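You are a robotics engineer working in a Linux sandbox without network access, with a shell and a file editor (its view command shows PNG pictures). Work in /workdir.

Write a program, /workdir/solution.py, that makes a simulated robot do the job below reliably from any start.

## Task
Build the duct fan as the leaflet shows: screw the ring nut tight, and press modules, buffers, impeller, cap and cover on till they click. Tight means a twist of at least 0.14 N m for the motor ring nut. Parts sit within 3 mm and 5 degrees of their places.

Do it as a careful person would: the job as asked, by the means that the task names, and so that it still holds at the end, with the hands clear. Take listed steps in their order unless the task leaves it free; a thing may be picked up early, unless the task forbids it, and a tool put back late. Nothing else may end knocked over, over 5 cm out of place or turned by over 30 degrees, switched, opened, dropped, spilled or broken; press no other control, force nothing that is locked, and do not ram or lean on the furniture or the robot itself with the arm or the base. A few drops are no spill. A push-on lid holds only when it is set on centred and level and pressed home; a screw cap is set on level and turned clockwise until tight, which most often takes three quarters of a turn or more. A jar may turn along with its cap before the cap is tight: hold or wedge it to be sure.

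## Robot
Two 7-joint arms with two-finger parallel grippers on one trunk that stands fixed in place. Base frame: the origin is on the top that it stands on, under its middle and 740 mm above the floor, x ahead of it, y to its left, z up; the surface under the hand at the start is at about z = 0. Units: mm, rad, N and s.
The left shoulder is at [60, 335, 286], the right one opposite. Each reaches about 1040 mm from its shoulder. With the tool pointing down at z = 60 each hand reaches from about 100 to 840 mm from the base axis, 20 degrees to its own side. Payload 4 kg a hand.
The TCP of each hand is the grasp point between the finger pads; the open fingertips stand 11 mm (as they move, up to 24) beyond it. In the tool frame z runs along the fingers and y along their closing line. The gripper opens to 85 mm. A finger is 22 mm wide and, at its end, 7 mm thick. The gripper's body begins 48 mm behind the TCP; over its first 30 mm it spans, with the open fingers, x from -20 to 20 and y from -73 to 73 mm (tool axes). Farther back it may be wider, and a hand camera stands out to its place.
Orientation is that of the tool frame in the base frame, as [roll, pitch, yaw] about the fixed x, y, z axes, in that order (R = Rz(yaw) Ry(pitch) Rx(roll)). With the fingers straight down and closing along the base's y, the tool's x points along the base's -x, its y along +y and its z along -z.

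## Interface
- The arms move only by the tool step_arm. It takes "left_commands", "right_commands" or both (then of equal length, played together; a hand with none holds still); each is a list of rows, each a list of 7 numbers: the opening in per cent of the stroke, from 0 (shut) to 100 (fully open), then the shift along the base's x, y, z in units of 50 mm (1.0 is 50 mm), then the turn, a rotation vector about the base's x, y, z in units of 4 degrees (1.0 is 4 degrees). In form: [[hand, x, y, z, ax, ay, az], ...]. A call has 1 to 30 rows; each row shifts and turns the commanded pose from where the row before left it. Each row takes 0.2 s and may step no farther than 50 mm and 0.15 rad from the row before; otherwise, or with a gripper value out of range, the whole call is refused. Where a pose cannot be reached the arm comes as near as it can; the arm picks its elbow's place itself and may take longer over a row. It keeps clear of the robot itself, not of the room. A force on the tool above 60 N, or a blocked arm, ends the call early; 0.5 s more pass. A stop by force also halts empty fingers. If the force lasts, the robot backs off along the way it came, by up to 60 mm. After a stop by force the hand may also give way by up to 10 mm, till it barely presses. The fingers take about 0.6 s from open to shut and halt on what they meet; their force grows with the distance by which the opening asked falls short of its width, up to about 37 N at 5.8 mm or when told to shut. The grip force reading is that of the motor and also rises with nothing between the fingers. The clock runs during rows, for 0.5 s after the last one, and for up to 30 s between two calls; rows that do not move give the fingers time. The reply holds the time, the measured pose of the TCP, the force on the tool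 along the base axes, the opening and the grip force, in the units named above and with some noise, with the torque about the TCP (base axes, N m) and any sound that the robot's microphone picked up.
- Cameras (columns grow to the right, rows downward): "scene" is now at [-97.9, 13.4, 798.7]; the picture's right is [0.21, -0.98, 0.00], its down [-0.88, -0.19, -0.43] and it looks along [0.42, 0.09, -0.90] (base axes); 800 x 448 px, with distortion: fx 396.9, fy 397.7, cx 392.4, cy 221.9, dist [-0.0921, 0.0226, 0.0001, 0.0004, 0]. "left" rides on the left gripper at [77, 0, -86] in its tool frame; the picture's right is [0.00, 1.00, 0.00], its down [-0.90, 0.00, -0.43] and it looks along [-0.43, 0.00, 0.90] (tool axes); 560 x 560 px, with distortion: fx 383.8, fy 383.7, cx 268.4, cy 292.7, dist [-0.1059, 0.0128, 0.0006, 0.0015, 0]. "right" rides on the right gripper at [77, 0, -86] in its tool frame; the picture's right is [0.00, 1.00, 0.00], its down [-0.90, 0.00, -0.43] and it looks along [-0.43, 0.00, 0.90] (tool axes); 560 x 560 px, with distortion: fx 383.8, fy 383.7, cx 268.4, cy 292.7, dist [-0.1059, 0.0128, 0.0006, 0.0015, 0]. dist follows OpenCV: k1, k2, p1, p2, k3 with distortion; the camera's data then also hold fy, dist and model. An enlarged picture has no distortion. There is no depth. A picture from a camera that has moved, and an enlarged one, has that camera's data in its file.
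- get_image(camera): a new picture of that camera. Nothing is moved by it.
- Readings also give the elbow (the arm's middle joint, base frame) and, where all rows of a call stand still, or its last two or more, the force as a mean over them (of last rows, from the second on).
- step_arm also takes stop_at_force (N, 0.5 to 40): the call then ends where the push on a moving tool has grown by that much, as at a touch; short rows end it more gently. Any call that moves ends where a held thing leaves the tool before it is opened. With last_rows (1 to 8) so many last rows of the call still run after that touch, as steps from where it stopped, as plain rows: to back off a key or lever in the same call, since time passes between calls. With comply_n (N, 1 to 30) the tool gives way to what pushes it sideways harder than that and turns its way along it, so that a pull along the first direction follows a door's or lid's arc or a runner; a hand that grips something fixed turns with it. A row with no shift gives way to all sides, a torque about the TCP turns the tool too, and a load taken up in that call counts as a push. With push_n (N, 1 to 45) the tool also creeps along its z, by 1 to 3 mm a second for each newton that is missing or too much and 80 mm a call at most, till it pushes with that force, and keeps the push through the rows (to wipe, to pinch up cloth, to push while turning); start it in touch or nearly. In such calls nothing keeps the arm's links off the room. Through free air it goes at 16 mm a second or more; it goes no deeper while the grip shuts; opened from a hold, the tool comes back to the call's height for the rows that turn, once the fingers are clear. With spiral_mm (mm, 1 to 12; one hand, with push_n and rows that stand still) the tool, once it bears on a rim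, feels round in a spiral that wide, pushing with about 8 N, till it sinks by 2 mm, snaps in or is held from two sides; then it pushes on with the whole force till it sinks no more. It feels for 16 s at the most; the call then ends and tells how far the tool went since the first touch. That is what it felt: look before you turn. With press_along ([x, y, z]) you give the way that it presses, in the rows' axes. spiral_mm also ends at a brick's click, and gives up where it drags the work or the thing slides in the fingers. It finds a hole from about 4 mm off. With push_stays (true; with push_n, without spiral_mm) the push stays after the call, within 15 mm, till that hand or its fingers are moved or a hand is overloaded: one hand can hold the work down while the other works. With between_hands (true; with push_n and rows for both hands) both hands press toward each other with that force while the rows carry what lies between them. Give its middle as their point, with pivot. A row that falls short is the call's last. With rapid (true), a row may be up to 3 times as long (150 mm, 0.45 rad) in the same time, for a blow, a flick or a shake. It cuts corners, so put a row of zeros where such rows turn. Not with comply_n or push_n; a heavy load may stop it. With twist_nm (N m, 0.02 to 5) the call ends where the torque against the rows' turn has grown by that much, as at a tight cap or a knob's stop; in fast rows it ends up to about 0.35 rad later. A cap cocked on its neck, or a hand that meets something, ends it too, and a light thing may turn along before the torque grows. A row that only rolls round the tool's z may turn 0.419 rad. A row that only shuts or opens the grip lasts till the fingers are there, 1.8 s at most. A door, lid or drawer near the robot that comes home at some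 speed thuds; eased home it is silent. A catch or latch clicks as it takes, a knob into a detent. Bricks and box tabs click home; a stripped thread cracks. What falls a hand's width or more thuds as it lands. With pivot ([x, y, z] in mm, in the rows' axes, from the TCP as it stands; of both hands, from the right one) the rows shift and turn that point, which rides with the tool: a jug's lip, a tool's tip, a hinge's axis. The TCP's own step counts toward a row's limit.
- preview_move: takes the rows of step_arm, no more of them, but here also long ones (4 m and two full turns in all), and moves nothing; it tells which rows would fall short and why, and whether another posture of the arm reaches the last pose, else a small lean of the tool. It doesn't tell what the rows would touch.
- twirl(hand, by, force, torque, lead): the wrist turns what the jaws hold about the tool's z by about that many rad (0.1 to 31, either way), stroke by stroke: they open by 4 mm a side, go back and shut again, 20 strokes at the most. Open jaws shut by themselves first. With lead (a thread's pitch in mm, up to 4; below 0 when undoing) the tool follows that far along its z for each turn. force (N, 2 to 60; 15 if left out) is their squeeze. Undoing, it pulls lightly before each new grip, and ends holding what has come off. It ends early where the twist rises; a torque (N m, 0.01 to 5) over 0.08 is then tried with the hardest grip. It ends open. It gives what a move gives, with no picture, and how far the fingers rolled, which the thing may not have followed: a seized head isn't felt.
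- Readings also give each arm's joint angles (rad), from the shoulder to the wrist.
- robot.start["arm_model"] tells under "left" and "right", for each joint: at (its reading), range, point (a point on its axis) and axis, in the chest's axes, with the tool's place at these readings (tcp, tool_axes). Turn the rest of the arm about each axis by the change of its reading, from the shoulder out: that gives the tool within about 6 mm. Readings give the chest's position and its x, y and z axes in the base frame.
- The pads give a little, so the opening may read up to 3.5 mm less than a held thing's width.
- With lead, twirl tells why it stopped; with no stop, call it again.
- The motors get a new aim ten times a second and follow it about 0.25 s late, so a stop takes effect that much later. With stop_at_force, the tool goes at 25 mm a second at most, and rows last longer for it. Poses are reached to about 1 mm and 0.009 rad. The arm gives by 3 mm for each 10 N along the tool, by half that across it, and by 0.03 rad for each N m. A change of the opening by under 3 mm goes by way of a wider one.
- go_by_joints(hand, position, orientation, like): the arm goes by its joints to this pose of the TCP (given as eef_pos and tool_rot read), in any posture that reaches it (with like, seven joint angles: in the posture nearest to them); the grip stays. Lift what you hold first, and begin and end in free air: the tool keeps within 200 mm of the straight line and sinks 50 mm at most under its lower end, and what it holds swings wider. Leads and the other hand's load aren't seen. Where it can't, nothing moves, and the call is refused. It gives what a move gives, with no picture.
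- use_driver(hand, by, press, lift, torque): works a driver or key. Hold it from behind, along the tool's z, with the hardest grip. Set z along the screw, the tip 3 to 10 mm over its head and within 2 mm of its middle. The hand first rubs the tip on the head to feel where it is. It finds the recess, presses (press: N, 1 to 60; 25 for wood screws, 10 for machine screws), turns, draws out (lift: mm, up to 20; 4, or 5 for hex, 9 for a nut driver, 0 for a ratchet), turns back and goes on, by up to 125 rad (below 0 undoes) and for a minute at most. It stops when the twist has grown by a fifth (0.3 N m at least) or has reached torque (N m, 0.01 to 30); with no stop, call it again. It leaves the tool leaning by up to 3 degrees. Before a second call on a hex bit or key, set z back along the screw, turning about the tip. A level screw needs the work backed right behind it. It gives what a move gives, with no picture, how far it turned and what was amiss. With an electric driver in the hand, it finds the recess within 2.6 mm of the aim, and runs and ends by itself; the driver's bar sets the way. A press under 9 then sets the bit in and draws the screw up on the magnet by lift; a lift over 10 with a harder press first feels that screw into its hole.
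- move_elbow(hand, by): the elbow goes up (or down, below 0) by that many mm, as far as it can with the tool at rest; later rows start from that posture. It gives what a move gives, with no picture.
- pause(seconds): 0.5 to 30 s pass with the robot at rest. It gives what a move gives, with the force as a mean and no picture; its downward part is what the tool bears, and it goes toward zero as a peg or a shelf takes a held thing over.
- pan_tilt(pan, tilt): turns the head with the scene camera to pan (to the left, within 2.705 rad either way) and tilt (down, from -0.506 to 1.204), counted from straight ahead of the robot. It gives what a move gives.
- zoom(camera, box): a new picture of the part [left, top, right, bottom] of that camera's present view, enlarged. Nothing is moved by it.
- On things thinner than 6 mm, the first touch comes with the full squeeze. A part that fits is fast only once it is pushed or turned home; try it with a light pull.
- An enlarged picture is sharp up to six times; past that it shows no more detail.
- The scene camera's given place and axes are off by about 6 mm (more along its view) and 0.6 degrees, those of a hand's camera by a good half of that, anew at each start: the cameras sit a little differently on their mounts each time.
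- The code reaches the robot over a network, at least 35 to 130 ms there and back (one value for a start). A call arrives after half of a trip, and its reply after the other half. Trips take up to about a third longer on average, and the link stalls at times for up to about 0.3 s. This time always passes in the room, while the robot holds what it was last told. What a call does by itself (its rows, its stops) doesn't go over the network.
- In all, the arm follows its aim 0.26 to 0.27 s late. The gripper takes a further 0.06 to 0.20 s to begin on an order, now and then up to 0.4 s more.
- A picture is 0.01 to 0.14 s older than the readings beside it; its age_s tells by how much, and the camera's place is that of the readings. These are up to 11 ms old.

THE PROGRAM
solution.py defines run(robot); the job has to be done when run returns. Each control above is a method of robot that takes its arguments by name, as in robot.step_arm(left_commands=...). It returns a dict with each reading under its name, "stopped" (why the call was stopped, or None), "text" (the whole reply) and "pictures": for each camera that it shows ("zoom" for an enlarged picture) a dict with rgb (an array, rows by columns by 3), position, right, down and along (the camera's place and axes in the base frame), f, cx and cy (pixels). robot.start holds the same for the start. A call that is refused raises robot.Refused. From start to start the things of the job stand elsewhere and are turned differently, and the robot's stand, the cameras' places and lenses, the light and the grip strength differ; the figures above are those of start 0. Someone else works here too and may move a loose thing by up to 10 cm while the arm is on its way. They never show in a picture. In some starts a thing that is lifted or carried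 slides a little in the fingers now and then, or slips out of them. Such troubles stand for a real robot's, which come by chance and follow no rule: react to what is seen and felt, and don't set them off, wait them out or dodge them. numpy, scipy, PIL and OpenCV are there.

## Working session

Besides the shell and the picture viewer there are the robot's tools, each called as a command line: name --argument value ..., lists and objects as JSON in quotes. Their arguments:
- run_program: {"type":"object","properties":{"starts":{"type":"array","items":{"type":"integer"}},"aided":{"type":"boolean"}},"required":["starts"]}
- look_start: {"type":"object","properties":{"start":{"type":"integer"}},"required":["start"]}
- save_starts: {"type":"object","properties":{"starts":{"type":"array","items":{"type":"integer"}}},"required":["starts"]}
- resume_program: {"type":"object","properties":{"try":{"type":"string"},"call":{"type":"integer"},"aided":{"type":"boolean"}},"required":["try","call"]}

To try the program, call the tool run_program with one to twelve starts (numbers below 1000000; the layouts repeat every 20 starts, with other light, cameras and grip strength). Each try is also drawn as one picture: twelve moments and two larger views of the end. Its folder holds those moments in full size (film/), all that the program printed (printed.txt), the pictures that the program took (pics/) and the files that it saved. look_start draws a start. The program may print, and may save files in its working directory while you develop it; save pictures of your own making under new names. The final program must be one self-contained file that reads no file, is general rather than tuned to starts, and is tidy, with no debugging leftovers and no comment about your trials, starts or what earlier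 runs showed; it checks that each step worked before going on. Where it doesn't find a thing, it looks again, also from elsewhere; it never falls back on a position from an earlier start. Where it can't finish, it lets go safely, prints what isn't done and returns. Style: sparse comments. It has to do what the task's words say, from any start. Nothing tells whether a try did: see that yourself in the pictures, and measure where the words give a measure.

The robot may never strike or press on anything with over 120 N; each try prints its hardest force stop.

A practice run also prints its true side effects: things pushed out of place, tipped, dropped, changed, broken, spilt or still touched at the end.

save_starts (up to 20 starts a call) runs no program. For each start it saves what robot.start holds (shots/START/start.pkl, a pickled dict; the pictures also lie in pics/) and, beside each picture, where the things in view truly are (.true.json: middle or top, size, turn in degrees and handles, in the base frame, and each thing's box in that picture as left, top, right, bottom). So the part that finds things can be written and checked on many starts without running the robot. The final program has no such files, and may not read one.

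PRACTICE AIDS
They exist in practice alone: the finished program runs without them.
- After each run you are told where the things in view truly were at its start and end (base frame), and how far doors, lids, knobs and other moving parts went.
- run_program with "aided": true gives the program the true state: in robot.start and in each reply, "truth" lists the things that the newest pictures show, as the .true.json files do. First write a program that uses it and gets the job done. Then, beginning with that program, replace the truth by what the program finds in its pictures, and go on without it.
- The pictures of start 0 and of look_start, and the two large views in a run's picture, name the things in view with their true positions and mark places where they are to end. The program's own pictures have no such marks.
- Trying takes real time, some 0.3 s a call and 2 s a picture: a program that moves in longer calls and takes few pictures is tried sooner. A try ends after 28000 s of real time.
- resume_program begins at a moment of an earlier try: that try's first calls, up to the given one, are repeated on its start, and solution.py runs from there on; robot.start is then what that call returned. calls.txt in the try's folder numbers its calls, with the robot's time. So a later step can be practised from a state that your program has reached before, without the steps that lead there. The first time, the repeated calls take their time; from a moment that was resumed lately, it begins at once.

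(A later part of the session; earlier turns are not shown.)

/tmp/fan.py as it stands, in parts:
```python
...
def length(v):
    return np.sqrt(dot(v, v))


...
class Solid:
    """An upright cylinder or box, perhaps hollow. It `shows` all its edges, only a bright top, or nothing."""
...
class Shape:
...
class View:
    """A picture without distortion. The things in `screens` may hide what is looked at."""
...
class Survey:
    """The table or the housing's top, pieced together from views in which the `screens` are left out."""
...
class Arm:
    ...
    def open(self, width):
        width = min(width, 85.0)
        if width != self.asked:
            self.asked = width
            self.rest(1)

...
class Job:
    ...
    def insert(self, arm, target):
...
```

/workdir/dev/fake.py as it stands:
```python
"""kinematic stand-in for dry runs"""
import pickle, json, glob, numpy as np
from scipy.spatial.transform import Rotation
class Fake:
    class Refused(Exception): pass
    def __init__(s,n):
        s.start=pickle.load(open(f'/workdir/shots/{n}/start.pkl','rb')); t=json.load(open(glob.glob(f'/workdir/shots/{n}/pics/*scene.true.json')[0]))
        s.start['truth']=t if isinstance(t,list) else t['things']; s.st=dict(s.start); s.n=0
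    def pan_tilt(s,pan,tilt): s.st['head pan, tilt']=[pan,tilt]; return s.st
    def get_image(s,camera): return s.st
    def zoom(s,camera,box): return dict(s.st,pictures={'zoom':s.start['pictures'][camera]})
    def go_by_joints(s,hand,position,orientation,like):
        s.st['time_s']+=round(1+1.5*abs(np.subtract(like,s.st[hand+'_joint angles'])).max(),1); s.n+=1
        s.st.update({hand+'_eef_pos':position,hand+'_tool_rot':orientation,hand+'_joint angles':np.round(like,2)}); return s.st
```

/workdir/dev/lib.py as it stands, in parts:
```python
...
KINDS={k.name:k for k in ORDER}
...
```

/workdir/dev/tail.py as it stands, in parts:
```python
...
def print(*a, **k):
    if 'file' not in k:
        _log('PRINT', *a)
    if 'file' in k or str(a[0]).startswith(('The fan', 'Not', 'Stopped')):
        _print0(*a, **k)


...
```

```bash
cd /workdir; cat src/f_plan.py src/g_job.py
```

```text
# ---------------------------------------------------------------- choosing how to hold and where to put

PLAY = 8  # the fingers open by this much more than a part's width to leave it
STEEPEST = 68 * DEG
SQUARE = np.eye(4)[None]
SKEWED = frame(turn=np.array([12 * X, -12 * X, 22 * X, -22 * X, 12 * Z, -12 * Z]) * DEG)


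@dataclass
class Grasp:
    arm: Arm
    pose: np.ndarray
    held: np.ndarray
    width: float
    opening: float
    cost: float


@lru_cache(None)
def holds(kind):
    """For each grip: its width, and the tool poses in the part's frame that hold it well, with their costs."""
    result = []
    tilts = np.r_[0, np.outer([8, 16, 24, 32, 45, 60, 75, 90, 105, 120, 135, 150, 165], [-1, 1]).ravel(), 180]
    for grip in kind.grip, *kind.spare_grips:
        end = tip(grip.width)
        slides = np.array([(aside, 0, deeper) for deeper in (0, -2, -4, -6, 2) for aside in (0, -3, 3, -6, 6)])
        poses = products(grip.turns[0], frame(grip.centre), about(Y, tilts * DEG), DOWN,
                         frame(slides + (grip.depth - end) * Z))
        pads = np.array([[(x, side * (grip.width / 2 - 0.7), end - z)
                          for x in range(-10, 11, 2) for z in range(1, 26, 2)] for side in (-1, 1)])
        touch = np.min([(kind.shape.distance(carry(poses, pad)) < 0.2).sum(1) for pad in pads], axis=0)
        cost = 2 * np.maximum(1 - touch / touch[0], 0) + np.tile(0.08 * length(slides), len(tilts))
        good = (touch > 0.4 * touch[0]) & (gap(hand(grip.width + PLAY), poses, [(kind.shape, np.eye(4))]) > 1.5)
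        cost += 0.5 * (grip is not kind.grip)
        turns = grip.turns @ inv(grip.turns[0])
        result.append((grip.width, products(turns, poses[good]), np.tile(cost[good], len(turns))))
    return result


def rests(kind, tools, width, margin=1.4):
    """How a part may be set down by tools that hold it: upright, on either side, upside down; with their costs."""
    closing = unit(tools[:, :3, 1] * [1, 1, 0])
    turns = frame(turn=np.array([0, 0.5, -0.5, 1])[:, None, None] * np.pi * closing)
    lying = resting(kind.shape, turns, np.zeros(3))
    leans = lean(lying @ tools @ DOWN)
    possible = (leans < STEEPEST) & (lowest(lying @ tools, hand(width).corners) > margin)
    side = 8 if kind.may_lie else np.inf
    return lying, np.where(possible, np.array([0, side, side, 30])[:, None] + 2.5 * leans ** 4, np.inf)


def aligned(kind, held, width):
    """Whether the hand holds the part from straight above, as fitting it needs."""
    return (width == kind.grip.width) & (lean(held @ DOWN) < 5 * DEG)


def crowding(room, least):
    return np.where(room > least, 0.25 * np.maximum(least + 9 - room, 0), np.inf)


def lift_for(poses, points, height=CLUTTER + 15):
    return np.maximum(height - lowest(poses, points), 30)


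def seatings(arm, kind, held):
    """The part's possible poses in the housing, the tool poses for them, and their costs."""
    targets = products(arm.world.free_seats(kind), spins(kind.folds if kind.keyed else 24))
    poses = arm.housing @ targets @ inv(held)
    angles, cost = arm.assess(raised(poses, 75), poses)
    cost += 0.2 * arm.effort(angles)
    inward = (place(arm.housing) - place(poses)) * [1, 1, 0]
    cost -= dot(poses[:, :3, 0], inward) / 100
    things = arm.world.assembly(arm.housing) + arm.world.tall(arm)
    room = np.minimum(*(gap(hand(kind.grip.width + more), poses, things) for more in (0, PLAY)))
    return targets, poses, cost + crowding(room, -0.3) / 2


def best_grasp(world, part, avoid, skews):
    """The grasp that leads to fitting the part soonest, if any. `avoid` holds those that failed.

    The fingers come down with one of the `skews`, and square the part up as they close.
    """
    kind, best = part.kind, None
    ways_up = [part.pose]
    if kind.reversible and lean(part.pose) > 70 * DEG:
        ways_up.append(part.pose @ turned_over(kind.shape))
    for skew, way_up, (width, tools, quality) in product(skews, ways_up, holds(kind)):
        pads = frame((tip(width) - 5) * Z)
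        poses = way_up @ tools @ pads @ skew @ inv(pads)
        easy = (lean(poses @ DOWN) < STEEPEST) & (abs(poses[:, 2, 1]) < 0.5)
        for opening in width, width + PLAY:
            easy &= lowest(poses, hand(opening).corners) > 1.2
            easy[easy] = clearance([(BENCH, world.bench)], carry(poses[easy], fingers(opening).corners)).min(1) > 1.2
        if not easy.any():
            continue
        poses, held, base = poses[easy], inv(tools[easy]), quality[easy]
        base += 1.5 * lean(poses @ DOWN) ** 2 + 4 * abs(poses[:, 2, 1])
        relay = 6 + rests(kind, tools[easy], width)[1].min(0)
        for arm in world.arms:
            angles, cost = arm.assess(world.withdrawn(poses, lift_for(poses, hand(width).corners)), poses)
            for failed in avoid:
                if failed.arm is arm and length(place(failed.pose) - part.middle) < kind.shape.radius + 40:
                    cost += 3 * np.exp(-(length(rotation_of(poses @ inv(failed.pose))) / 0.5) ** 2)
            cost += base + 0.3 * arm.effort(angles)
            reach = length((part.middle - arm.chain.shoulder)[:2])
            cost += abs(reach - 420) / 300 + max(reach - 700, 0) / 25
            direct = aligned(kind, held, width)
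            fitting = seatings(arm, kind, held[np.where(direct, quality[easy], np.inf).argmin()])[2].min()
            cost += np.where(direct, np.minimum(relay, fitting / 3), relay)
            order = np.argsort(cost)
            for batch in np.array_split(order, 1 + len(order) // 60):
                if not cost[batch[0]] < (best.cost if best else np.inf):
                    break
                path = [world.withdrawn(poses[batch], up) for up in (0, 20, 55, 105)]
                around, close = world.tall(arm) + world.scenery([part]), [(kind.shape, part.pose), (BENCH, world.bench)]
                for opening, penalty in (min(max(width + 16, 22), 85), 0), (width + PLAY, 1):
                    room = np.min([gap(hand(opening), step, around) for step in path], axis=0)
                    clear = np.min([gap(hand(opening), step, close) for step in path[:2]], axis=0) > 1
                    total = np.where(clear, cost[batch] + crowding(room, 1.5) + penalty, np.inf)
                    index = batch[total.argmin()]
                    if total.min() < (best.cost if best else np.inf):
                        best = Grasp(arm, poses[index], held[index], width, opening, total.min())
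    return best


def halfway_up(poses, held, width):
    """How a part that is set down from the poses is taken up again: leaning halfway towards its top."""
    tool, top = poses[0, :3, :3], (poses[0] @ held)[:3, 2]
    pads = frame((tip(width) - 6) * Z)
    turn = about(Y, angle_about(tool[:, 1], tool[:, 2], 0.05 * tool[:, 2] - Z - top))
    poses = poses @ pads @ turn @ inv(pads)
    return poses if poses[0, 2, 0] > -0.1 else poses @ about(Z, np.pi)


def fitter_for(arm):
    """The arm that is to fit the load: the one that holds it, unless the other is much better at its seat."""
    kind, other = arm.load.kind, arm.world.other(arm)
    held = inv(frame(kind.grip.centre) @ DOWN @ frame((kind.grip.depth - tip(kind.grip.width)) * Z))
    own, others = (seatings(each, kind, held)[2].min() for each in (arm, other))
    return other if own > others + 12 else arm


def free_spots(arm, fitter, size):
    """The best spots on a flat floor for a thing of that radius that the fitter is to take, and their costs."""
    world = arm.world
    x, y = np.meshgrid(np.arange(100, 600, 30), place(world.bench)[1] + np.arange(-540, 541, 30))
    spots = np.c_[x.ravel(), y.ravel(), 0 * x.ravel()].astype(float)
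    spots = spots[abs(outside(BOARD.size, *(carry(inv(world.bench), spots)[:, :2] - BOARD.at).T)) > size + 6]
    spots[:, 2] = floor_at(world.bench, spots)
    room = clearance(world.tall(arm) + world.scenery(), spots + 8 * Z, size + 70) - size
    reach = {each: length((spots - each.chain.shoulder)[:, :2]) for each in world.arms}
    away = length((spots - place(arm.pose))[:, :2])
    cost = np.where(room > 8, (70 - room) / 12, np.inf)
    cost += sum(((reach[each] - 430) / 210) ** 2 for each in (arm, fitter))
    cost += away / 500 + 2 * (away < 40) + 3 * (np.min([length(spots), *reach.values()], axis=0) < 230)
    best = np.argsort(cost)[:100]
    return spots[best], cost[best]


def resting_places(arm):
    """Tool poses that set the load down where it is easy to take again, and their costs."""
    kind, held, fitter = arm.load.kind, arm.load.pose, fitter_for(arm)

    def strain(user, tools):
        angles, cost = user.assess(raised(tools, lift_for(tools, arm.outline())), tools)
        room = gap(hand(arm.opening + PLAY), tools, arm.world.tall(user) + arm.world.scenery())
        return cost + 0.15 * user.effort(angles) + crowding(room, 8) / 2

    lying, posture_cost = (a[:, 0] for a in rests(kind, inv(held)[None], arm.opening, -1.5))
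    for posture in np.argsort(np.minimum(posture_cost, 100 + lean(lying @ inv(held) @ DOWN))):
        flat = posture in (0, 3)
        spots, cost = free_spots(arm, fitter, length(kind.shape.corners[:, :2]).max() if flat else kind.shape.radius)
        poses = products(frame(spots), spins(12), lying[posture] @ inv(held))
        follow_up = strain(fitter, halfway_up(poses, held, arm.opening))
        cost = np.repeat(cost, 12) + strain(arm, poses) + np.minimum(follow_up, 10)
        if np.isfinite(cost).any():
            break
    return poses, cost


# ---------------------------------------------------------------- the job

AS_SEEN = np.array([3, 3, 0.1, 0.002, 0.002, 0.05])
IN_FINGERS = np.array([3, 1, 0.05, 0.0005, 0.0005, 0.002])
SLID = np.array([10, 1, 10, 0.0005, 0.5, 0.005])
TWIST = 0.28  # N m, twice what counts as tight


class Job:
    def __init__(self, robot):
        self.link = Link(robot)
        self.world = World(self.link)

    def reach_for(self, part, failed):
        """Brings a hand over the part, and gives the grasp that it is ready for, if there is one."""
        for _ in range(6):
            grasp = best_grasp(self.world, part, failed, SQUARE) or best_grasp(self.world, part, failed, SKEWED)
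            if grasp is None:
                return None
            if part.kind is COVER:
                self.world.remeasure(grasp.arm)
            self.world.call_on(grasp.arm, part.middle)
            grasp.arm.open(grasp.opening)
            try:
                grasp.arm.travel(self.world.withdrawn(grasp.pose, lift_for(grasp.pose, fingers(grasp.opening).corners)))
                if grasp.arm.can_reach(grasp.pose):
                    return grasp
            except Blocked:
                pass
            failed.append(grasp)

    def take(self, part, grasp):
        world, arm, shape = self.world, grasp.arm, part.kind.shape
        tips = fingers(grasp.opening).corners
        close_by = lift_for(grasp.pose, tips, carry(part.pose, shape.corners)[:, 2].max() + 6)
        if not arm.feel(world.withdrawn(grasp.pose, close_by), 5):
            raise Trouble('something is in the way')
        view = arm.zoom_on(shape, part.pose, 8)
        view.screens += world.scenery([part])
        found = fit(shape, part.pose, [view], np.geomspace(3, 0.8, 8), AS_SEEN)
        if found.support < 0.45:
            again = search(shape, part.pose[None], [view], 5, 1, AS_SEEN * [1, 1, 20, 10, 10, 1], 0.6)[0]
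            found = again if again.support > found.support + 0.1 else found
        self.dbg = found, [view]  # DEV
        if found.support < 0.25:
            raise Trouble(f'the {part.kind.name} is no longer where it was')
        goal = found.pose @ inv(part.pose) @ grasp.pose
        part.pose = found.pose
        arm.glide(world.withdrawn(goal, close_by))
        arm.feel(goal, 4)
        if length(arm.way_to(goal)[:3]) > 2.5:
            raise Trouble('the fingers met something on their way down')
        arm.open(0)
        held = frame(place(inv(arm.pose) @ goal) * [1, 0, 1]) @ grasp.held
        if not grasp.width - 3 < arm.read('opening') < grasp.width + 4:
            arm.open(grasp.opening)
            raise Trouble(f'the fingers did not close on the {part.kind.name}')
        world.loose.remove(part)
        arm.load = Part(part.kind, held, grasp.width)

    def lift(self, arm):
        """Takes the load up unless the housing would come along; tells whether it did."""
        on_housing = lowest(arm.pose @ arm.load.pose, arm.load.kind.shape.corners) > 50
        if on_housing and arm.load.kind is not MOTOR and not arm.feel(raised(arm.aim, 10), 3.2, 2):
            return False
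        arm.rise()
        return True

    def measure_load(self, arm):
        """Measures how the part sits in the fingers, where it may have slid."""
        load, shape = arm.load, arm.load.kind.shape
        view = arm.zoom_on(shape, arm.pose @ load.pose, 10)
        tool, expected = arm.pose, arm.pose @ load.pose
        found = fit(shape, expected, [view], np.geomspace(3, 0.8, 9), IN_FINGERS, tool)
        pads = tool @ frame((tip(arm.opening) - 6) * Z)
        tilts = np.arange(-6, 7) * 6 * DEG if found.support < 0.4 else 0
        starts = products(pads, frame(np.outer([0, -4, 4, 8], Z)), about(Y, tilts), inv(pads) @ expected)
        slid = search(shape, starts, [view], 10, 4, SLID, 0.6, tool)[0]
        self.dbg4 = found, slid  # DEV
        moved = inv(found.pose) @ slid.pose
        difference = max(length(place(moved)) / 2, length(rotation_of(moved)) / (2.5 * DEG)) * min(1, shape.radius / 20)
        if (found.support < 0.4 or difference > 1) and slid.support > found.support + 0.04:
            found = slid
        self.dbg = found, [view]  # DEV
        if found.support < 0.3:
            raise Trouble(f'the {load.kind.name} is not seen in the fingers')
        load.pose = inv(tool) @ found.pose

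    def release(self, arm):
        """Lets go, and gives the part as it then lies."""
        part = Part(arm.load.kind, arm.pose @ arm.load.pose)
        arm.load = None
        self.world.loose.append(part)
        arm.open(arm.opening + PLAY)
        return part

    def put_aside(self, arm):
        arm.rise()
        poses, cost = resting_places(arm)
        goal = poses[arm.first_way(raised(poses, lift_for(poses, arm.outline())), cost)]
        arm.feel(raised(goal, 8), 4)
        arm.feel(raised(goal, -8), 2.5, 1.5)
        self.release(arm)
        arm.rise()

    def aim(self, arm):
        """Brings the load to just above its seat, and gives its pose there in the housing."""
        kind = arm.load.kind
        targets, poses, cost = seatings(arm, kind, arm.load.pose)
        seat_height = place(targets)[0, 2]
        target = targets[arm.first_way(raised(poses, max(kind.entry + 15, 128) - seat_height), cost)]

        def above(height):
            return raised(arm.housing @ target @ inv(arm.load.pose), kind.entry + height - seat_height)

        arm.feel(above(16), 4)
        self.measure_load(arm)
        if kind is not COVER:
            self.world.measure_housing(arm, [(kind.shape, arm.pose @ arm.load.pose)])
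        if not aligned(kind, arm.load.pose, kind.grip.width) or np.isinf(seatings(arm, kind, arm.load.pose)[2]).all():
            raise Trouble(f'the {kind.name} has slid in the fingers')
        if not arm.feel(above(4), 4, 2):
            raise Trouble('something is in the way over the seat')
        return target

    def nearest_seat(self, arm):
        """The pose in the housing that the load is stuck on its way to."""
        kind, pose = arm.load.kind, inv(arm.housing) @ arm.pose @ arm.load.pose
        for target in products(self.world.free_seats(kind), spins(kind.folds if kind.keyed else 24)):
            if length(place(pose)[:2] - place(target)[:2]) < 5 and length(rotation_of(pose @ inv(target))) < 12 * DEG:
                return target
        raise Trouble(f'the {self.release(arm).kind.name} sticks')

    def insert(self, arm, target):
        kind, link, held = arm.load.kind, self.link, arm.load.pose
        link.latched = False

        def missing():
            return place(arm.pose @ held)[2] - place(arm.housing @ target)[2]

        def is_in():
            return link.latched or missing() < (8.5 if kind is NUT else 3)

        arm.feel(raised(arm.aim, -missing() - 3), 4, 1.5)
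        if kind is NUT and not is_in():
            arm.rest(6, push_n=6)
        if not is_in():
            arm.rest(6, push_n=10, spiral_mm=3)
        if not is_in():
            if not self.lift(arm):
                self.release(arm)
            raise Trouble(f'the {kind.name} does not go in')
        if kind is NUT:
            self.screw(arm, missing)
        elif not link.latched:
            arm.rest(8, push_n=10 if kind.clicks else 5)
        felt_home = abs(missing()) < 2.5
        part = self.release(arm)
        seen_home = self.check_fit(arm, kind, target)
        for _ in range(2):
            if kind.clicks and seen_home and not link.latched:
                self.press(arm, kind, target)
                seen_home = self.check_fit(arm, kind, target)
        if not (kind is NUT or (link.latched if kind.clicks else felt_home and seen_home)):
            raise Trouble(f'the {kind.name} is not home')
        self.world.loose.remove(part)
        self.world.fitted.append(Part(kind, target))

    def press(self, arm, kind, target):
        """Presses a part home with the fingertips."""
        top = carry(arm.housing @ target, kind.shape.corners[:, 2].max() * Z)[0]
        heading = frame(top + tip(10) * Z, Z * angle_about(Z, Y, arm.aim[:3, 1])) @ DOWN
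        arm.open(10)
        arm.glide(raised(heading, 14))
        arm.feel(raised(heading, -4), 4, 2)
        for force in 15, 25, 40:
            if not self.link.latched:
                arm.rest(8, push_n=force)

    def screw(self, arm, missing):
        """Turns the nut down till it twice resists with the full twist. One that jams or does not take is undone."""
        total, height = 0, missing()
        for _ in range(4):
            rolled, resisted = arm.twirl(25, torque=TWIST)
            total += rolled
            if resisted and rolled < 1 or total > 40:
                break
            arm.feel(raised(arm.aim, -missing()), 3, 1.5)
        self.dbg5 = missing(), height, total  # DEV
        if not (resisted and (total > 13 or height - total / 4 < 3)):
            arm.twirl(-min(total + 3, 31))
            if arm.read('opening') > arm.load.width + 4 or not self.lift(arm):
                self.release(arm)
            raise Trouble('the ring nut does not get tight')

    def check_fit(self, arm, kind, target):
        """Rises from the part, and tells whether it is seen at its seat."""
        world = self.world
        arm.rise(max(carry(target, kind.shape.corners)[:, 2].max() + 20, CLUTTER + 15))
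        if kind is not COVER:
            world.measure_housing(arm, [(kind.shape, arm.housing @ target)])
        seat = arm.housing @ target
        view = arm.zoom_on(kind.shape, seat, 8)
        view.screens += world.assembly(arm.housing)
        yaws = spins(1) if kind.keyed or not kind.folds else spins(6, 2 * np.pi / kind.folds)
        found = search(kind.shape, seat @ yaws, [view], 4, 2, np.array([0.3, 0.3, 4, 0.02, 0.02, 0.3]), 0.6)[0]
        self.dbg = found, [view]  # DEV
        self.dbg3 = place(inv(seat) @ found.pose), lean(inv(seat) @ found.pose)  # DEV
        return found.support > 0.3 and length(place(found.pose) - place(seat)) < 6 and lean(found.pose) < 4 * DEG

    def recover(self):
        """Leaves both hands empty and in free air."""
        for arm in self.world.arms:
            if arm.load:
                self.put_aside(arm)
            if arm.asked == 0:
                arm.open(arm.opening + PLAY)
            arm.rise()

    def choose(self, kind, failed):
        """Reaches for a part of the kind or, where there is no room for that, for a neighbour that is in the way."""
        world, wanted = self.world, self.world.locate(kind)

        def apart(part):
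            return length(part.middle - wanted.middle) - part.kind.shape.radius if part is not wanted else -np.inf

        for part in sorted(world.loose, key=apart)[:3]:
            if part is wanted or apart(part) < 110 and world.confirm(part):
                grasp = self.reach_for(part, failed)
                if grasp:
                    return part, grasp
        raise Trouble(f'there is no way to take hold of the {kind.name}')

    def fit_one(self, kind):
        failed = []
        for _ in range(14):
            try:
                self.recover()
                part, grasp = self.choose(kind, failed)
                arm = grasp.arm
                failed.append(grasp)
                self.take(part, grasp)
                failed.pop()
                if not self.lift(arm):
                    return self.insert(arm, self.nearest_seat(arm))
                self.measure_load(arm)
                if part.kind is kind and aligned(kind, arm.load.pose, grasp.width):
                    return self.insert(arm, self.aim(arm))
            except Missing:
                raise
            except (Trouble, ValueError) as trouble:
                print(f'Trying again: {trouble}.')
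        raise Trouble(f'the {kind.name} could not be fitted')

    def build(self):
        self.world.prepare()
        for kind in ORDER:
            while self.world.free_seats(kind):
                self.fit_one(kind)

    def withdraw(self):
        """Sets down what is held and takes the hands away."""
        for _ in range(3 * (self.world.bench is not None)):
            try:
                self.recover()
                for arm in self.world.arms:
                    arm.park()
                return
            except Trouble as trouble:
                print(f'While withdrawing: {trouble}.')


def run(robot):
    job = Job(robot)
    try:
        job.build()
    except (Trouble, ValueError) as trouble:
        print(f'Stopped: {trouble}.')
    job.withdraw()
    undone = [kind.name for kind in ORDER if job.world.free_seats(kind)]
    print('Not fitted: ' + ', '.join(undone) if undone else 'The fan is built.')
```

```bash
cd /workdir; cat dev/lib.py dev/tail.py dev/build.sh dev/exp_survey.py dev/an_close.py dev/an_leaf.py dev/sub.py dev/mont.py
```

```text
import sys,glob,pickle,time,json,os
import numpy as np, cv2
from PIL import Image
np.set_printoptions(precision=2,suppress=True,linewidth=170)
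src=''.join(open(f).read() for f in sorted(glob.glob('/workdir/src/[a-z]_*.py')))
open('/tmp/fan.py','w').write(src) if not os.path.exists('/tmp/fan.py') or open('/tmp/fan.py').read()!=src else 0
sys.path.insert(0,'/tmp')
import fan
from fan import *
def rgb(p): return cv2.imdecode(p['rgb'],1)
def unpack(p,corr=np.eye(4),width=85.):
    v=View(rgb(p),p['nominal']@corr,p['f'],p['centre'])
    if p.get('tool') is not None: v.screens=[(fingers(width),p['tool'])]
    return v
def sheet(ims,cols,size=280,out='/workdir/pics/m1.png',labels=None):
    h=int(round(size*ims[0].shape[0]/ims[0].shape[1]))
    ims=[cv2.resize(i if i.ndim==3 else np.dstack([i]*3),(size,h),interpolation=cv2.INTER_AREA) for i in ims]
    for i,l in zip(ims,labels or []): cv2.putText(i,str(l),(2,12),0,0.42,(255,255,0),1,cv2.LINE_AA)
    while len(ims)%cols: ims.append(ims[0]*0)
    Image.fromarray(np.vstack([np.hstack(ims[i:i+cols]) for i in range(0,len(ims),cols)])).save(out)
def data(n): return pickle.load(open(sorted(glob.glob(f'/workdir/runs/*_start{n}/data.pkl'))[-1],'rb'))
KINDS={k.name:k for k in ORDER}

def draw(v):
    im=v.rgb.copy()
    for p,w in zip(*getattr(v,'dbg',([],[]))[:2]): cv2.circle(im,(int(p[0]*16),int(p[1]*16)),32,(255-int(255*w),int(255*w),0),-1,cv2.LINE_AA,4)
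    return im
def housing_of(d): return frame((*[t for t in d['truth'] if t['name']=='fan housing'][0]['centre'][:2],0))
def kept(run): return pickle.load(open(glob.glob(f'/workdir/runs/{run}*/kept.pkl')[0],'rb'))
def kview(k):
    v=View(cv2.imdecode(k['rgb'],1),k['pose'],k['f'],k['centre'])
    v.screens=[(Shape(*[Solid(*s) for s in ss]),p) for ss,p in k['screens']]
    return v
def kind_of(name): return next(k for k in ORDER if name.endswith(k.name.replace(' ','_')))
def over(v,shape,pose):
    fit(shape,pose,[v],[0.7],np.full(6,1e-5)); return draw(v)


# ======================================================================== DEV TAIL
import resource as _res, time as _time, traceback as _tb, pickle as _pickle, os as _os
np.set_printoptions(precision=2, suppress=True, linewidth=200)
_LOG = open('log.txt', 'w')
_S = dict(n=0, link=None, pic=0, truth={}, t0=_time.process_time(), job=None)
_NAMES = {'motor': 'fan motor', 'ring nut': 'motor ring nut', 'impeller': 'fan impeller', 'cover': 'fan grille cover'}
KEEP = True
LIMIT = 4000
DROP = 0.0
SPREAD = 100


def _log(*a):
    t = _S['link'].state['time_s'] if _S['link'] else 0
    print(f"[{_S['n']:4d} t={t:6.1f} cpu={_time.process_time() - _S['t0']:5.0f}]", *a, file=_LOG, flush=True)


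_fit0 = fit


def fit(shape, pose, views, *a, **k):
    r = _fit0(shape, pose, views, *a, **k)
    r.dbg = [getattr(v, 'dbg', ([], [])) for v in views]
    return r


def _draw(v):
    im = v.rgb.copy()
    for p, w in zip(*getattr(v, 'dbg', ([], []))[:2]):
        cv2.circle(im, (int(p[0] * 16), int(p[1] * 16)), 24, (255 - int(255 * w), int(255 * w), 0), -1, cv2.LINE_AA, 4)
    return im


def _save(tag, views, extra=None):
    _S['pic'] += 1
    name = f"d{_S['pic']:03d}_{tag.replace(' ', '_')}"
    cv2.imwrite(name + '.jpg', np.hstack([_draw(v) for v in views])[..., ::-1], [cv2.IMWRITE_JPEG_QUALITY, 80])
    if KEEP:
        _S.setdefault('kept', {})[name] = dict(extra=extra, truth=_S['truth'].get('all'), views=[
            dict(rgb=cv2.imencode('.jpg', v.rgb, [cv2.IMWRITE_JPEG_QUALITY, 95])[1], pose=v.pose, f=v.f, centre=v.centre,
                 screens=[([tuple(s.__dict__.values()) for s in sh.solids], p) for sh, p in v.screens]) for v in views])
    return name


def _truth(kind, pose):
    name = _NAMES.get(kind.name, kind.name)
    mid = carry(pose, kind.shape.middle)[0]
    c = [t for t in _S['truth'].get('all') or [] if t['name'].startswith(name) and 'centre' in t]
    if not c:
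        return f'mid {mid} lean {lean(pose) / DEG:.0f} (no truth)'
    t = min(c, key=lambda t: length(np.array(t['centre']) - mid))
    return f"mid {mid} lean {lean(pose) / DEG:.1f} err {mid - t['centre']} true tilt {t.get('tilt')}"


_call0 = Link.call


def _call(self, name, **a):
    _S['link'] = self
    _S['n'] += 1
    short = {k: v for k, v in a.items() if not k.endswith('commands') and k not in ('like', 'orientation')}
    side = a.get('hand') or next((k[:-9] for k in a if k.endswith('commands')), None)
    if name in ('step_arm', 'preview_move'):
        rows = np.array(a[side + '_commands'])
        short['rows'] = f"{len(rows)} open {rows[-1, 0] * .85:.0f} d {rows[:, 1:4].sum(0) * 50} r {rows[:, 4:].sum(0) * 4}"
    if 'position' in short:
        short['position'] = str(np.round(short['position']))
    try:
        r = _call0(self, name, **a)
    except Trouble as e:
        _log('   REFUSED', name, short, e)
        raise
    if r.get('truth'):
        _S['truth']['all'] = r['truth']
    notes = [l for l in r['text'].splitlines() if not l.startswith(('left_', 'right_', 'time_s', 'chest', 'head', 'stopped in', 'hardest press', 'stops so far', 'stopped:')) and 'joints allow' not in l]
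    if self.state['time_s'] > LIMIT:
        raise KeyError('out of time')
    if name == 'preview_move':
        _log('    preview', side, r['text'][:260].replace('\n', ' '))
    elif side:
        _log('   ', name, side, short, '-> pos', np.array(r[side + '_eef_pos']), 'F', np.array(r[side + '_force']), 'Tz', r[side + '_ft_torque'][2],
             'open', r[side + '_opening'], 'q3/7', r[side + '_joint angles'][2], r[side + '_joint angles'][6], 'STOP ' + str(r['stopped']).replace('stopped in row', '').replace('the force on the tool changed by as much as was asked', 'touch').split('; the commanded')[0] if r['stopped'] else '', ' | '.join(notes)[:300])
    else:
        _log('   ', name, short)
    return r


Link.call = _call


def _wrap(cls, name, after=None, before=None):
    f = getattr(cls, name)

    def g(self, *a, **k):
        _log(name.upper(), before(self, *a) if before else '')
        self.dbg = None
        try:
            r = f(self, *a, **k)
        except Trouble as e:
            _log(name, 'TROUBLE', e)
            if after and getattr(self, 'dbg', None):
                try:
                    after(self, None, *a)
                except Exception:
                    pass
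            raise
        if after:
            after(self, r, *a)
        return r
    setattr(cls, name, g)


def _fit(self, tag, extra=None):
    found, views = self.dbg
    for v, d in zip(views, found.dbg):
        v.dbg = d
    return f"sup {found.support:.2f} ev {found.evidence:.0f} {_save(tag, views, (found.pose, extra))}"


_wrap(World, 'find_housing', lambda s, r: _log('housing', place(s.housing)))
_wrap(World, 'calibrate', lambda s, r, arm: _log('calibrated', arm.side, place(arm.housing), rotation_of(arm.housing) / DEG, place(arm.camera.offset)[2], place(arm.camera.correction), rotation_of(arm.camera.correction) / DEG))
_wrap(World, 'overview')
_collect0 = World.collect


def _collect(self, survey, *a, **k):
    before = list(self.loose)
    _collect0(self, survey, *a, **k)
    _log('COLLECT', len(survey.views), 'on housing' if survey.lift else '', a[2:], [k.name for k in ORDER if self.missing(k)])
    [_log('  loose', p.kind.name, _truth(p.kind, p.pose)) for p in self.loose if p not in before]


World.collect = _collect
_wrap(World, 'inspect', lambda s, r, part, arm: _log('= inspected', r, arm.side, part.kind.name, _fit(s, 'inspect ' + part.kind.name), _truth(part.kind, part.pose)), lambda s, p, arm: p.kind.name)
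_wrap(World, 'measure_housing', lambda s, r, arm, *a: _log('= housing', r, arm.side, _fit(s, 'housing'), place(s.dbg[0].pose), rotation_of(s.dbg[0].pose) / DEG, [t['centre'] for t in _S['truth'].get('all') or [] if t['name'] == 'fan housing']))
_wrap(Job, 'screw', lambda s, r, *a: _log('= screwed, missing', s.dbg5))
_wrap(Job, 'take', lambda s, r, part, g: _log('= taken', _fit(s, 'take ' + part.kind.name)), lambda s, part, g: f'{part.kind.name} {g.arm.side} cost {g.cost:.1f} width {g.width} opening {g.opening} tool lean {lean(g.pose @ DOWN) / DEG:.0f} held lean {lean(g.held @ DOWN) / DEG:.0f} {place(g.held)}')
_wrap(Job, 'measure_load', lambda s, r, arm: _log('= load', arm.load.kind.name, _fit(s, 'load ' + arm.load.kind.name, arm.pose), 'in tool', place(arm.load.pose), f'{lean(arm.load.pose @ DOWN) / DEG:.1f}', f'alt {s.dbg4[0].support:.2f}/{s.dbg4[1].support:.2f}', place(inv(arm.pose) @ s.dbg4[1].pose) - place(inv(arm.pose) @ s.dbg4[0].pose), f'{lean(inv(s.dbg4[0].pose) @ s.dbg4[1].pose) / DEG:.1f}', _truth(arm.load.kind, arm.pose @ arm.load.pose)))
_wrap(Job, 'check_fit', lambda s, r, arm, kind, target: _log('= check', kind.name, 'seen', r, 'latched', s.link.latched, _fit(s, 'check ' + kind.name), s.dbg3[0], f'{s.dbg3[1] / DEG:.1f}', _truth(kind, s.dbg[0].pose)))
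for _n in 'put_aside', 'aim', 'insert', 'press':
    _wrap(Job, _n)
_wrap(Job, 'fit_one', None, lambda s, kind: '=' * 30 + f' {kind.name} MB {_res.getrusage(0).ru_maxrss // 1024}')
_wrap(Arm, 'park', None, lambda s: s.side) if 0 else 0
_aim0 = Job.aim


def _aim(self, arm):
    rng = _S.setdefault('rng', np.random.default_rng(int(abs(self.link.robot.start['left_eef_pos'][0]) * 10)))
    if rng.random() < DROP and _S.get('dropped') is not arm.load.kind:
        _S['dropped'] = arm.load.kind
        t, poses, cost = seatings(arm, arm.load.kind, arm.load.pose)
        a = rng.uniform(0, 7)
        off = np.r_[np.array([np.cos(a), np.sin(a)]) * rng.uniform(58, SPREAD), 135 - place(t)[0, 2]]
        poses = frame(off - np.r_[place(t[cost.argmin()])[:2], 0]) @ poses
        arm.first_way(poses, np.where(length(place(t) - place(t[cost.argmin()])) < 1, cost, np.inf))
        _log('PRINT dropping', arm.load.kind.name, off)
        self.world.lose(arm)
        arm.open(85)
        arm.rest(5)
        raise Trouble('dropped on purpose')
    return _aim0(self, arm)


Job.aim = _aim
_best0 = best_grasp


def best_grasp(*a, **k):
    t = _time.process_time()
    r = _best0(*a, **k)
    _log(f'best_grasp {_time.process_time() - t:.1f} s')
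    return r


_print0 = print


def print(*a, **k):
    if 'file' not in k:
        _log('PRINT', *a)
    if 'file' in k or str(a[0]).startswith(('The fan', 'Not', 'Stopped')):
        _print0(*a, **k)


_run0 = run


def run(robot):
    try:
        _run0(robot)
    except Exception:
        _log(_tb.format_exc())
        _print0(_tb.format_exc()[-200:])
    finally:
        if KEEP:
            _pickle.dump(_S.get('kept'), open('kept.pkl', 'wb'))
    _print0(f"calls {_S['n']} pics {_S['pic']} cpu {_time.process_time() - _S['t0']:.0f} MB {_res.getrusage(0).ru_maxrss // 1024}")
#!/bin/bash
cd /workdir
if [ "$1" = final ]; then cat src/[a-z]_*.py | grep -v '# DEV$' > solution.py; else cat src/[a-z]_*.py dev/tail.py > solution.py; fi
python3 -m pyflakes solution.py 2>/dev/null | head; python3 -c "import ast;ast.parse(open('solution.py').read())"


def _pack(things):
    return [([tuple(s.__dict__.values()) for s in sh.solids], p) for sh, p in things]


def _run0(robot):
    job = Job(robot); w = job.world
    data = dict(surveys=[], truth=list(robot.start.get('truth') or []))
    table0 = World.survey_table

    def table(self, views):
        s = table0(self, views)
        loose, self.loose = self.loose, []
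        fixed = self.scenery() + [self.leaflet] + self.arms[0].body() + self.arms[1].body()
        self.loose = loose
        data['truth'] += list(_S['truth'].get('all') or [])
        data['surveys'].append(dict(bench=self.bench, fixed=_pack(fixed), loose=[(p.kind.name, p.pose) for p in loose],
                                    views=[dict(rgb=cv2.imencode('.png', v.rgb)[1], pose=v.pose, f=v.f, centre=v.centre) for v in views]))
        return s
    World.survey_table = table
    try:
        w.prepare()
        ov = w.overview()
        real = list(w.loose)
        missing0 = World.missing
        World.missing = lambda s, k: 1
        n = 0
        for survey in w.close_looks(ov, [BUFFER], 9):
            pose = survey.find(BUFFER, [], True)
            if pose is not None and n < 6:
                n += 1
                part = Part(BUFFER, pose); w.loose.append(part)
                _log('FALSE?', survey.dbg, _truth(BUFFER, pose))
                try:
                    w.confirm(part)
                except Trouble:
                    pass
                w.loose = list(real)
        rng = np.random.default_rng(int(abs(robot.start['left_eef_pos'][0]) * 10))
        for i in rng.permutation(len(real))[:6]:
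            spot = real[i].middle * [1, 1, 0] + np.r_[rng.uniform(-90, 90, 2), 12]
            try:
                w.survey_table([w.with_nearer_arm(spot, lambda arm: arm.approach(spot, 45, (), 330).zoom(ball(spot, 200)))])
            except Trouble:
                pass
    finally:
        _pickle.dump(data, open('surveys.pkl', 'wb'))
import sys; sys.path.insert(0,'/workdir/dev')
from tplan import *
from an_cal import zooms, raw
run='runs/041_start128'; w,T=world_of(8)
zs=zooms(run); print({k:v for k,v in zs.items() if 288<k<322})
f=run+'/pics/332_zoom.png'
v=raw(f); arm=w.arms[1]
arm.pose=v.pose@inv(arm.mount)
v.pose=frame((0,0,-0.59))@v.pose@frame((-1.9,0.62,5.36),np.array([0.1,0.18,0.06])*DEG)
w.link.state['right_joint angles']=arm.chain.inverse(arm.pose[None])[0][0]; w.link.state['right_opening']=26
a=w.arms[0]; a.pose=w.home(a); w.link.state['left_joint angles']=a.chain.inverse(a.pose[None])[0][0]
w.link.state['head pan, tilt']=[-1.58,1.15]
w.loose=[Part(BUFFER,frame((208,-139,9))),Part(BUFFER,frame((184,-158,0))),Part(CAP,frame((141,86,0)))]
s=w.survey_table([v])
for density,spot,view in islice(s.patches(BUFFER),12):
    found=recognise(BUFFER,spot,[view],4+0.45*BUFFER.shape.radius,0.45)[0]
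    print(round(float(density),2),spot,round(found.support,2),round(found.evidence),carry(found.pose,BUFFER.shape.middle)[0],round(lean(found.pose)/DEG))
im=v.rgb.copy(); px=v.project(s.grid[s.source>=0]).astype(int); im[px[:,1],px[:,0]]=(255,255,0)
c=s.grid[...,:2]-[111,-16]; i=np.unravel_index(length(c).argmin(),c.shape[:2]); print(s.colour[i[0]-3:i[0]+4,i[1]],s.source[i])
Image.fromarray(im).save('/tmp/m.png')
import sys; sys.path.insert(0,'/workdir/dev')
from tplan import *
from an_cal import zooms, raw
run='runs/042_start135'; w,T=world_of(15)
zs=zooms(run); print({k:v[-12:] for k,v in zs.items() if 135<k<150})
arm=w.arms[1]
k=[k for k in zs if 140<k<145][0]
v=raw(zs[k]); pose=v.pose@inv(arm.mount); print(pose)
true=[(Shape(Solid((90,210),0,328,at=(90,0))),frame((530,-161,0),36*DEG*Y))]
dense=np.vstack([np.linspace(s.corners()[:len(s.corners())//2],s.corners()[len(s.corners())//2:],12).reshape(-1,3) for s in hand(85.).solids])
def gaps(P,q): return [clearance(t,carry(P,pts),200.).min(1).round() for t,pts in (([w.leaflet],hand(85.).corners),(true,dense))]
q1=arm.chain.inverse(pose[None])[0][0]; print(q1)
homes=w.home(arm)@spins(12); qh=arm.chain.inverse(homes)[0]; q0=qh[abs(qh[:,6]-q1[6]).argmin()]
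import re
L=[l for l in open(run+'/log.txt') if 'go_by_joints right' in l and int(l[1:5])<=144]
print(L[-3][-40:],L[-2][-40:],L[-1][-40:])
q7=float(L[-3].split()[-1]); q0=qh[abs(qh[:,6]-q7).argmin()]
for a,b in (q0,q1),(q1,np.array([q1[0]+0,0.15,0,1.7,0,np.pi-1.85,-0.864])):
    if b is not q1: 
        best=min(np.linspace(-2,2,400),key=lambda x:length(place(arm.chain.forward(np.r_[x,b[1:]][None])[0][0])-[263,-26,306])); b=np.r_[best,b[1:]]
    path=np.linspace(a,b,16); P=arm.chain.forward(path)[0]
    print(a,b); print(*gaps(P,path),sep='\n')
def sub(p,*pairs):
    p='/workdir/'+p; s=open(p).read()
    for a,b in zip(pairs[::2],pairs[1::2]):
        assert s.count(a)==1,(p,a,s.count(a))
        s=s.replace(a,b)
    open(p,'w').write(s)
import sys,glob
from PIL import Image,ImageDraw
def mont(files,out,cols=4,size=480):
    ims=[Image.open(f).convert('RGB') for f in files]
    w=size;h=int(size*max(i.height/i.width for i in ims))
    W=Image.new('RGB',(cols*w,((len(ims)+cols-1)//cols)*h))
    for k,(i,f) in enumerate(zip(ims,files)):
        i=i.resize((w,int(w*i.height/i.width)),Image.LANCZOS)
        ImageDraw.Draw(i).text((3,3),f.split('/')[-1],fill=(255,255,0))
        W.paste(i,((k%cols)*w,(k//cols)*h))
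    W.save(out)
if __name__=='__main__':
    mont(sys.argv[4:],sys.argv[1],int(sys.argv[2]),int(sys.argv[3]))
```

```bash
cd /workdir; cat dev/tplan.py | head -60; ls runs | tail -30; cat > dev/an_surv.py <<'EOF'
import sys; sys.path.insert(0,'/workdir/dev')
from lib import *
def unpack_things(ts): return [(Shape(*[Solid(*s) for s in ss]),p) for ss,p in ts]
def load(n):
    d=pickle.load(open(f'/workdir/runs/042_start{n}/surveys.pkl','rb'))
    return d
def true_of(d,name):
    out=[]
    for t in d['truth']:
        if t['name'].startswith(name) and 'centre' in t and all(length(np.array(t['centre'])-o)>8 for o in out): out.append(np.array(t['centre'],float))
    return np.array(out)
def survey_of(s,without=lambda name,pose:False):
    views=[View(cv2.imdecode(v['rgb'],1),v['pose'],v['f'],v['centre']) for v in s['views']]
    scr=unpack_things(s['fixed'])+[(KINDS[n].shape,p) for n,p in s['loose'] if not without(n,p)]
    for v in views: v.screens=scr
    return Survey(views,s['bench'])
if __name__=='__main__':
    for n in 128,135,121,123,125,127,130,134:
        d=load(n); print(n,[len(s['views']) for s in d['surveys']],true_of(d,'rubber buffer').round().tolist())
EOF
OMP_NUM_THREADS=1 python3 dev/an_surv.py
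```

```text
import sys; sys.path.insert(0,'/workdir/dev')
from lib import *
from fake import Fake
N={'motor': 'fan motor', 'ring nut': 'motor ring nut', 'impeller': 'fan impeller', 'cover': 'fan grille cover'}
def world_of(n):
    r=Fake(n); link=Link(r); w=World(link); T=r.start['truth']
    h=[t for t in T if t['name']=='fan housing'][0]['centre']; w.bench=w.housing=frame((h[0],h[1],0))
    for a in w.arms: a.housing=w.housing
    link.state['head pan, tilt']=[0,1.15]
    return w,T
if __name__=='__main__':
  for n in map(int,sys.argv[1:]):
    w,T=world_of(n); out=[]
    for arm in w.arms:
        held=frame((0,0,23))@DOWN
        tg,poses,cost=seatings(arm,NUT,held); i=cost.argmin()
        q=arm.chain.follow(arm.chain.inverse(raised(poses[i:i+1],75))[0],poses[i:i+1])[0]
        rooms=[]
        for sg in -1,1:
            qq=q
            for k in range(1,5): qq=arm.chain.follow(qq,poses[i:i+1]@about(Z,sg*k*0.45))[0]
            P=arm.chain.forward(qq)[1][0]
            rooms.append((round(float(arm.room_for_links(qq)[0])),round(float(clearance([(WALLS,w.bench),(LEAFLET,w.bench)],P[3:4],400.)[0])),round(qq[0,2],2)))
        out.append(f'{arm.side} cost {cost.min():.1f} {rooms}')
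    print(n,place(w.bench),*out)
038_start110
038_start112
038_start114
038_start116
038_start117
039_start102
040_start120
040_start121
040_start123
040_start125
040_start126
040_start127
040_start131
040_start133
041_start128
041_start129
041_start130
041_start132
041_start134
041_start135
041_start143
041_start146
042_start121
042_start123
042_start125
042_start127
042_start128
042_start130
042_start134
042_start135
128 [6, 1, 1, 1, 1, 1, 6, 1, 1, 1, 1, 1, 1, 1, 1, 1, 1, 1, 1, 1, 1, 1] [[208.0, -139.0, 17.0], [80.0, -97.0, 8.0], [184.0, -158.0, 8.0], [494.0, -296.0, 17.0]]
135 [6, 1, 6, 1, 1, 1, 1, 1, 1, 1, 1, 1, 1, 1, 1, 1, 1, 1] [[404.0, -532.0, 17.0], [212.0, -361.0, 17.0], [312.0, -350.0, 17.0], [155.0, -517.0, 17.0]]
121 [6, 1, 1, 6, 1, 1, 1, 1, 1, 1, 1, 1, 1, 1, 1, 1, 1, 1, 1] [[267.0, -200.0, 17.0], [98.0, 11.0, 8.0], [177.0, -300.0, 8.0], [566.0, -375.0, 8.0]]
123 [6, 1, 1, 1, 1, 1, 6, 1, 1, 1, 1, 1, 1, 1, 1, 1, 1, 1, 1, 1, 1, 1] [[91.0, -62.0, 8.0], [362.0, -161.0, 17.0], [255.0, -173.0, 17.0], [292.0, -2.0, 17.0]]
125 [6, 6, 1, 1, 1, 1, 1, 1, 1, 1, 1, 1, 1, 1, 1, 1, 1] [[399.0, -175.0, 17.0], [469.0, -420.0, 17.0], [132.0, -283.0, 8.0], [232.0, -140.0, 17.0]]
127 [6, 6, 1, 1, 1, 1, 1, 1, 1, 1, 1, 1, 1, 1, 1, 1, 1] [[262.0, -105.0, 17.0], [344.0, -313.0, 17.0], [255.0, -335.0, 8.0], [463.0, -44.0, 17.0]]
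130 [6, 6, 1, 1, 1, 1, 1, 1, 1, 1, 1, 1, 1, 1, 1, 1, 1] [[323.0, -203.0, 17.0], [291.0, -350.0, 17.0], [405.0, -402.0, 17.0], [202.0, -357.0, 17.0]]
134 [6, 6, 1, 1, 1, 1, 1, 1, 1, 1, 1, 1, 1, 1, 1, 1, 1] [[73.0, -238.0, 8.0], [205.0, -258.0, 17.0], [407.0, -185.0, 17.0], [261.0, -325.0, 17.0]]
```

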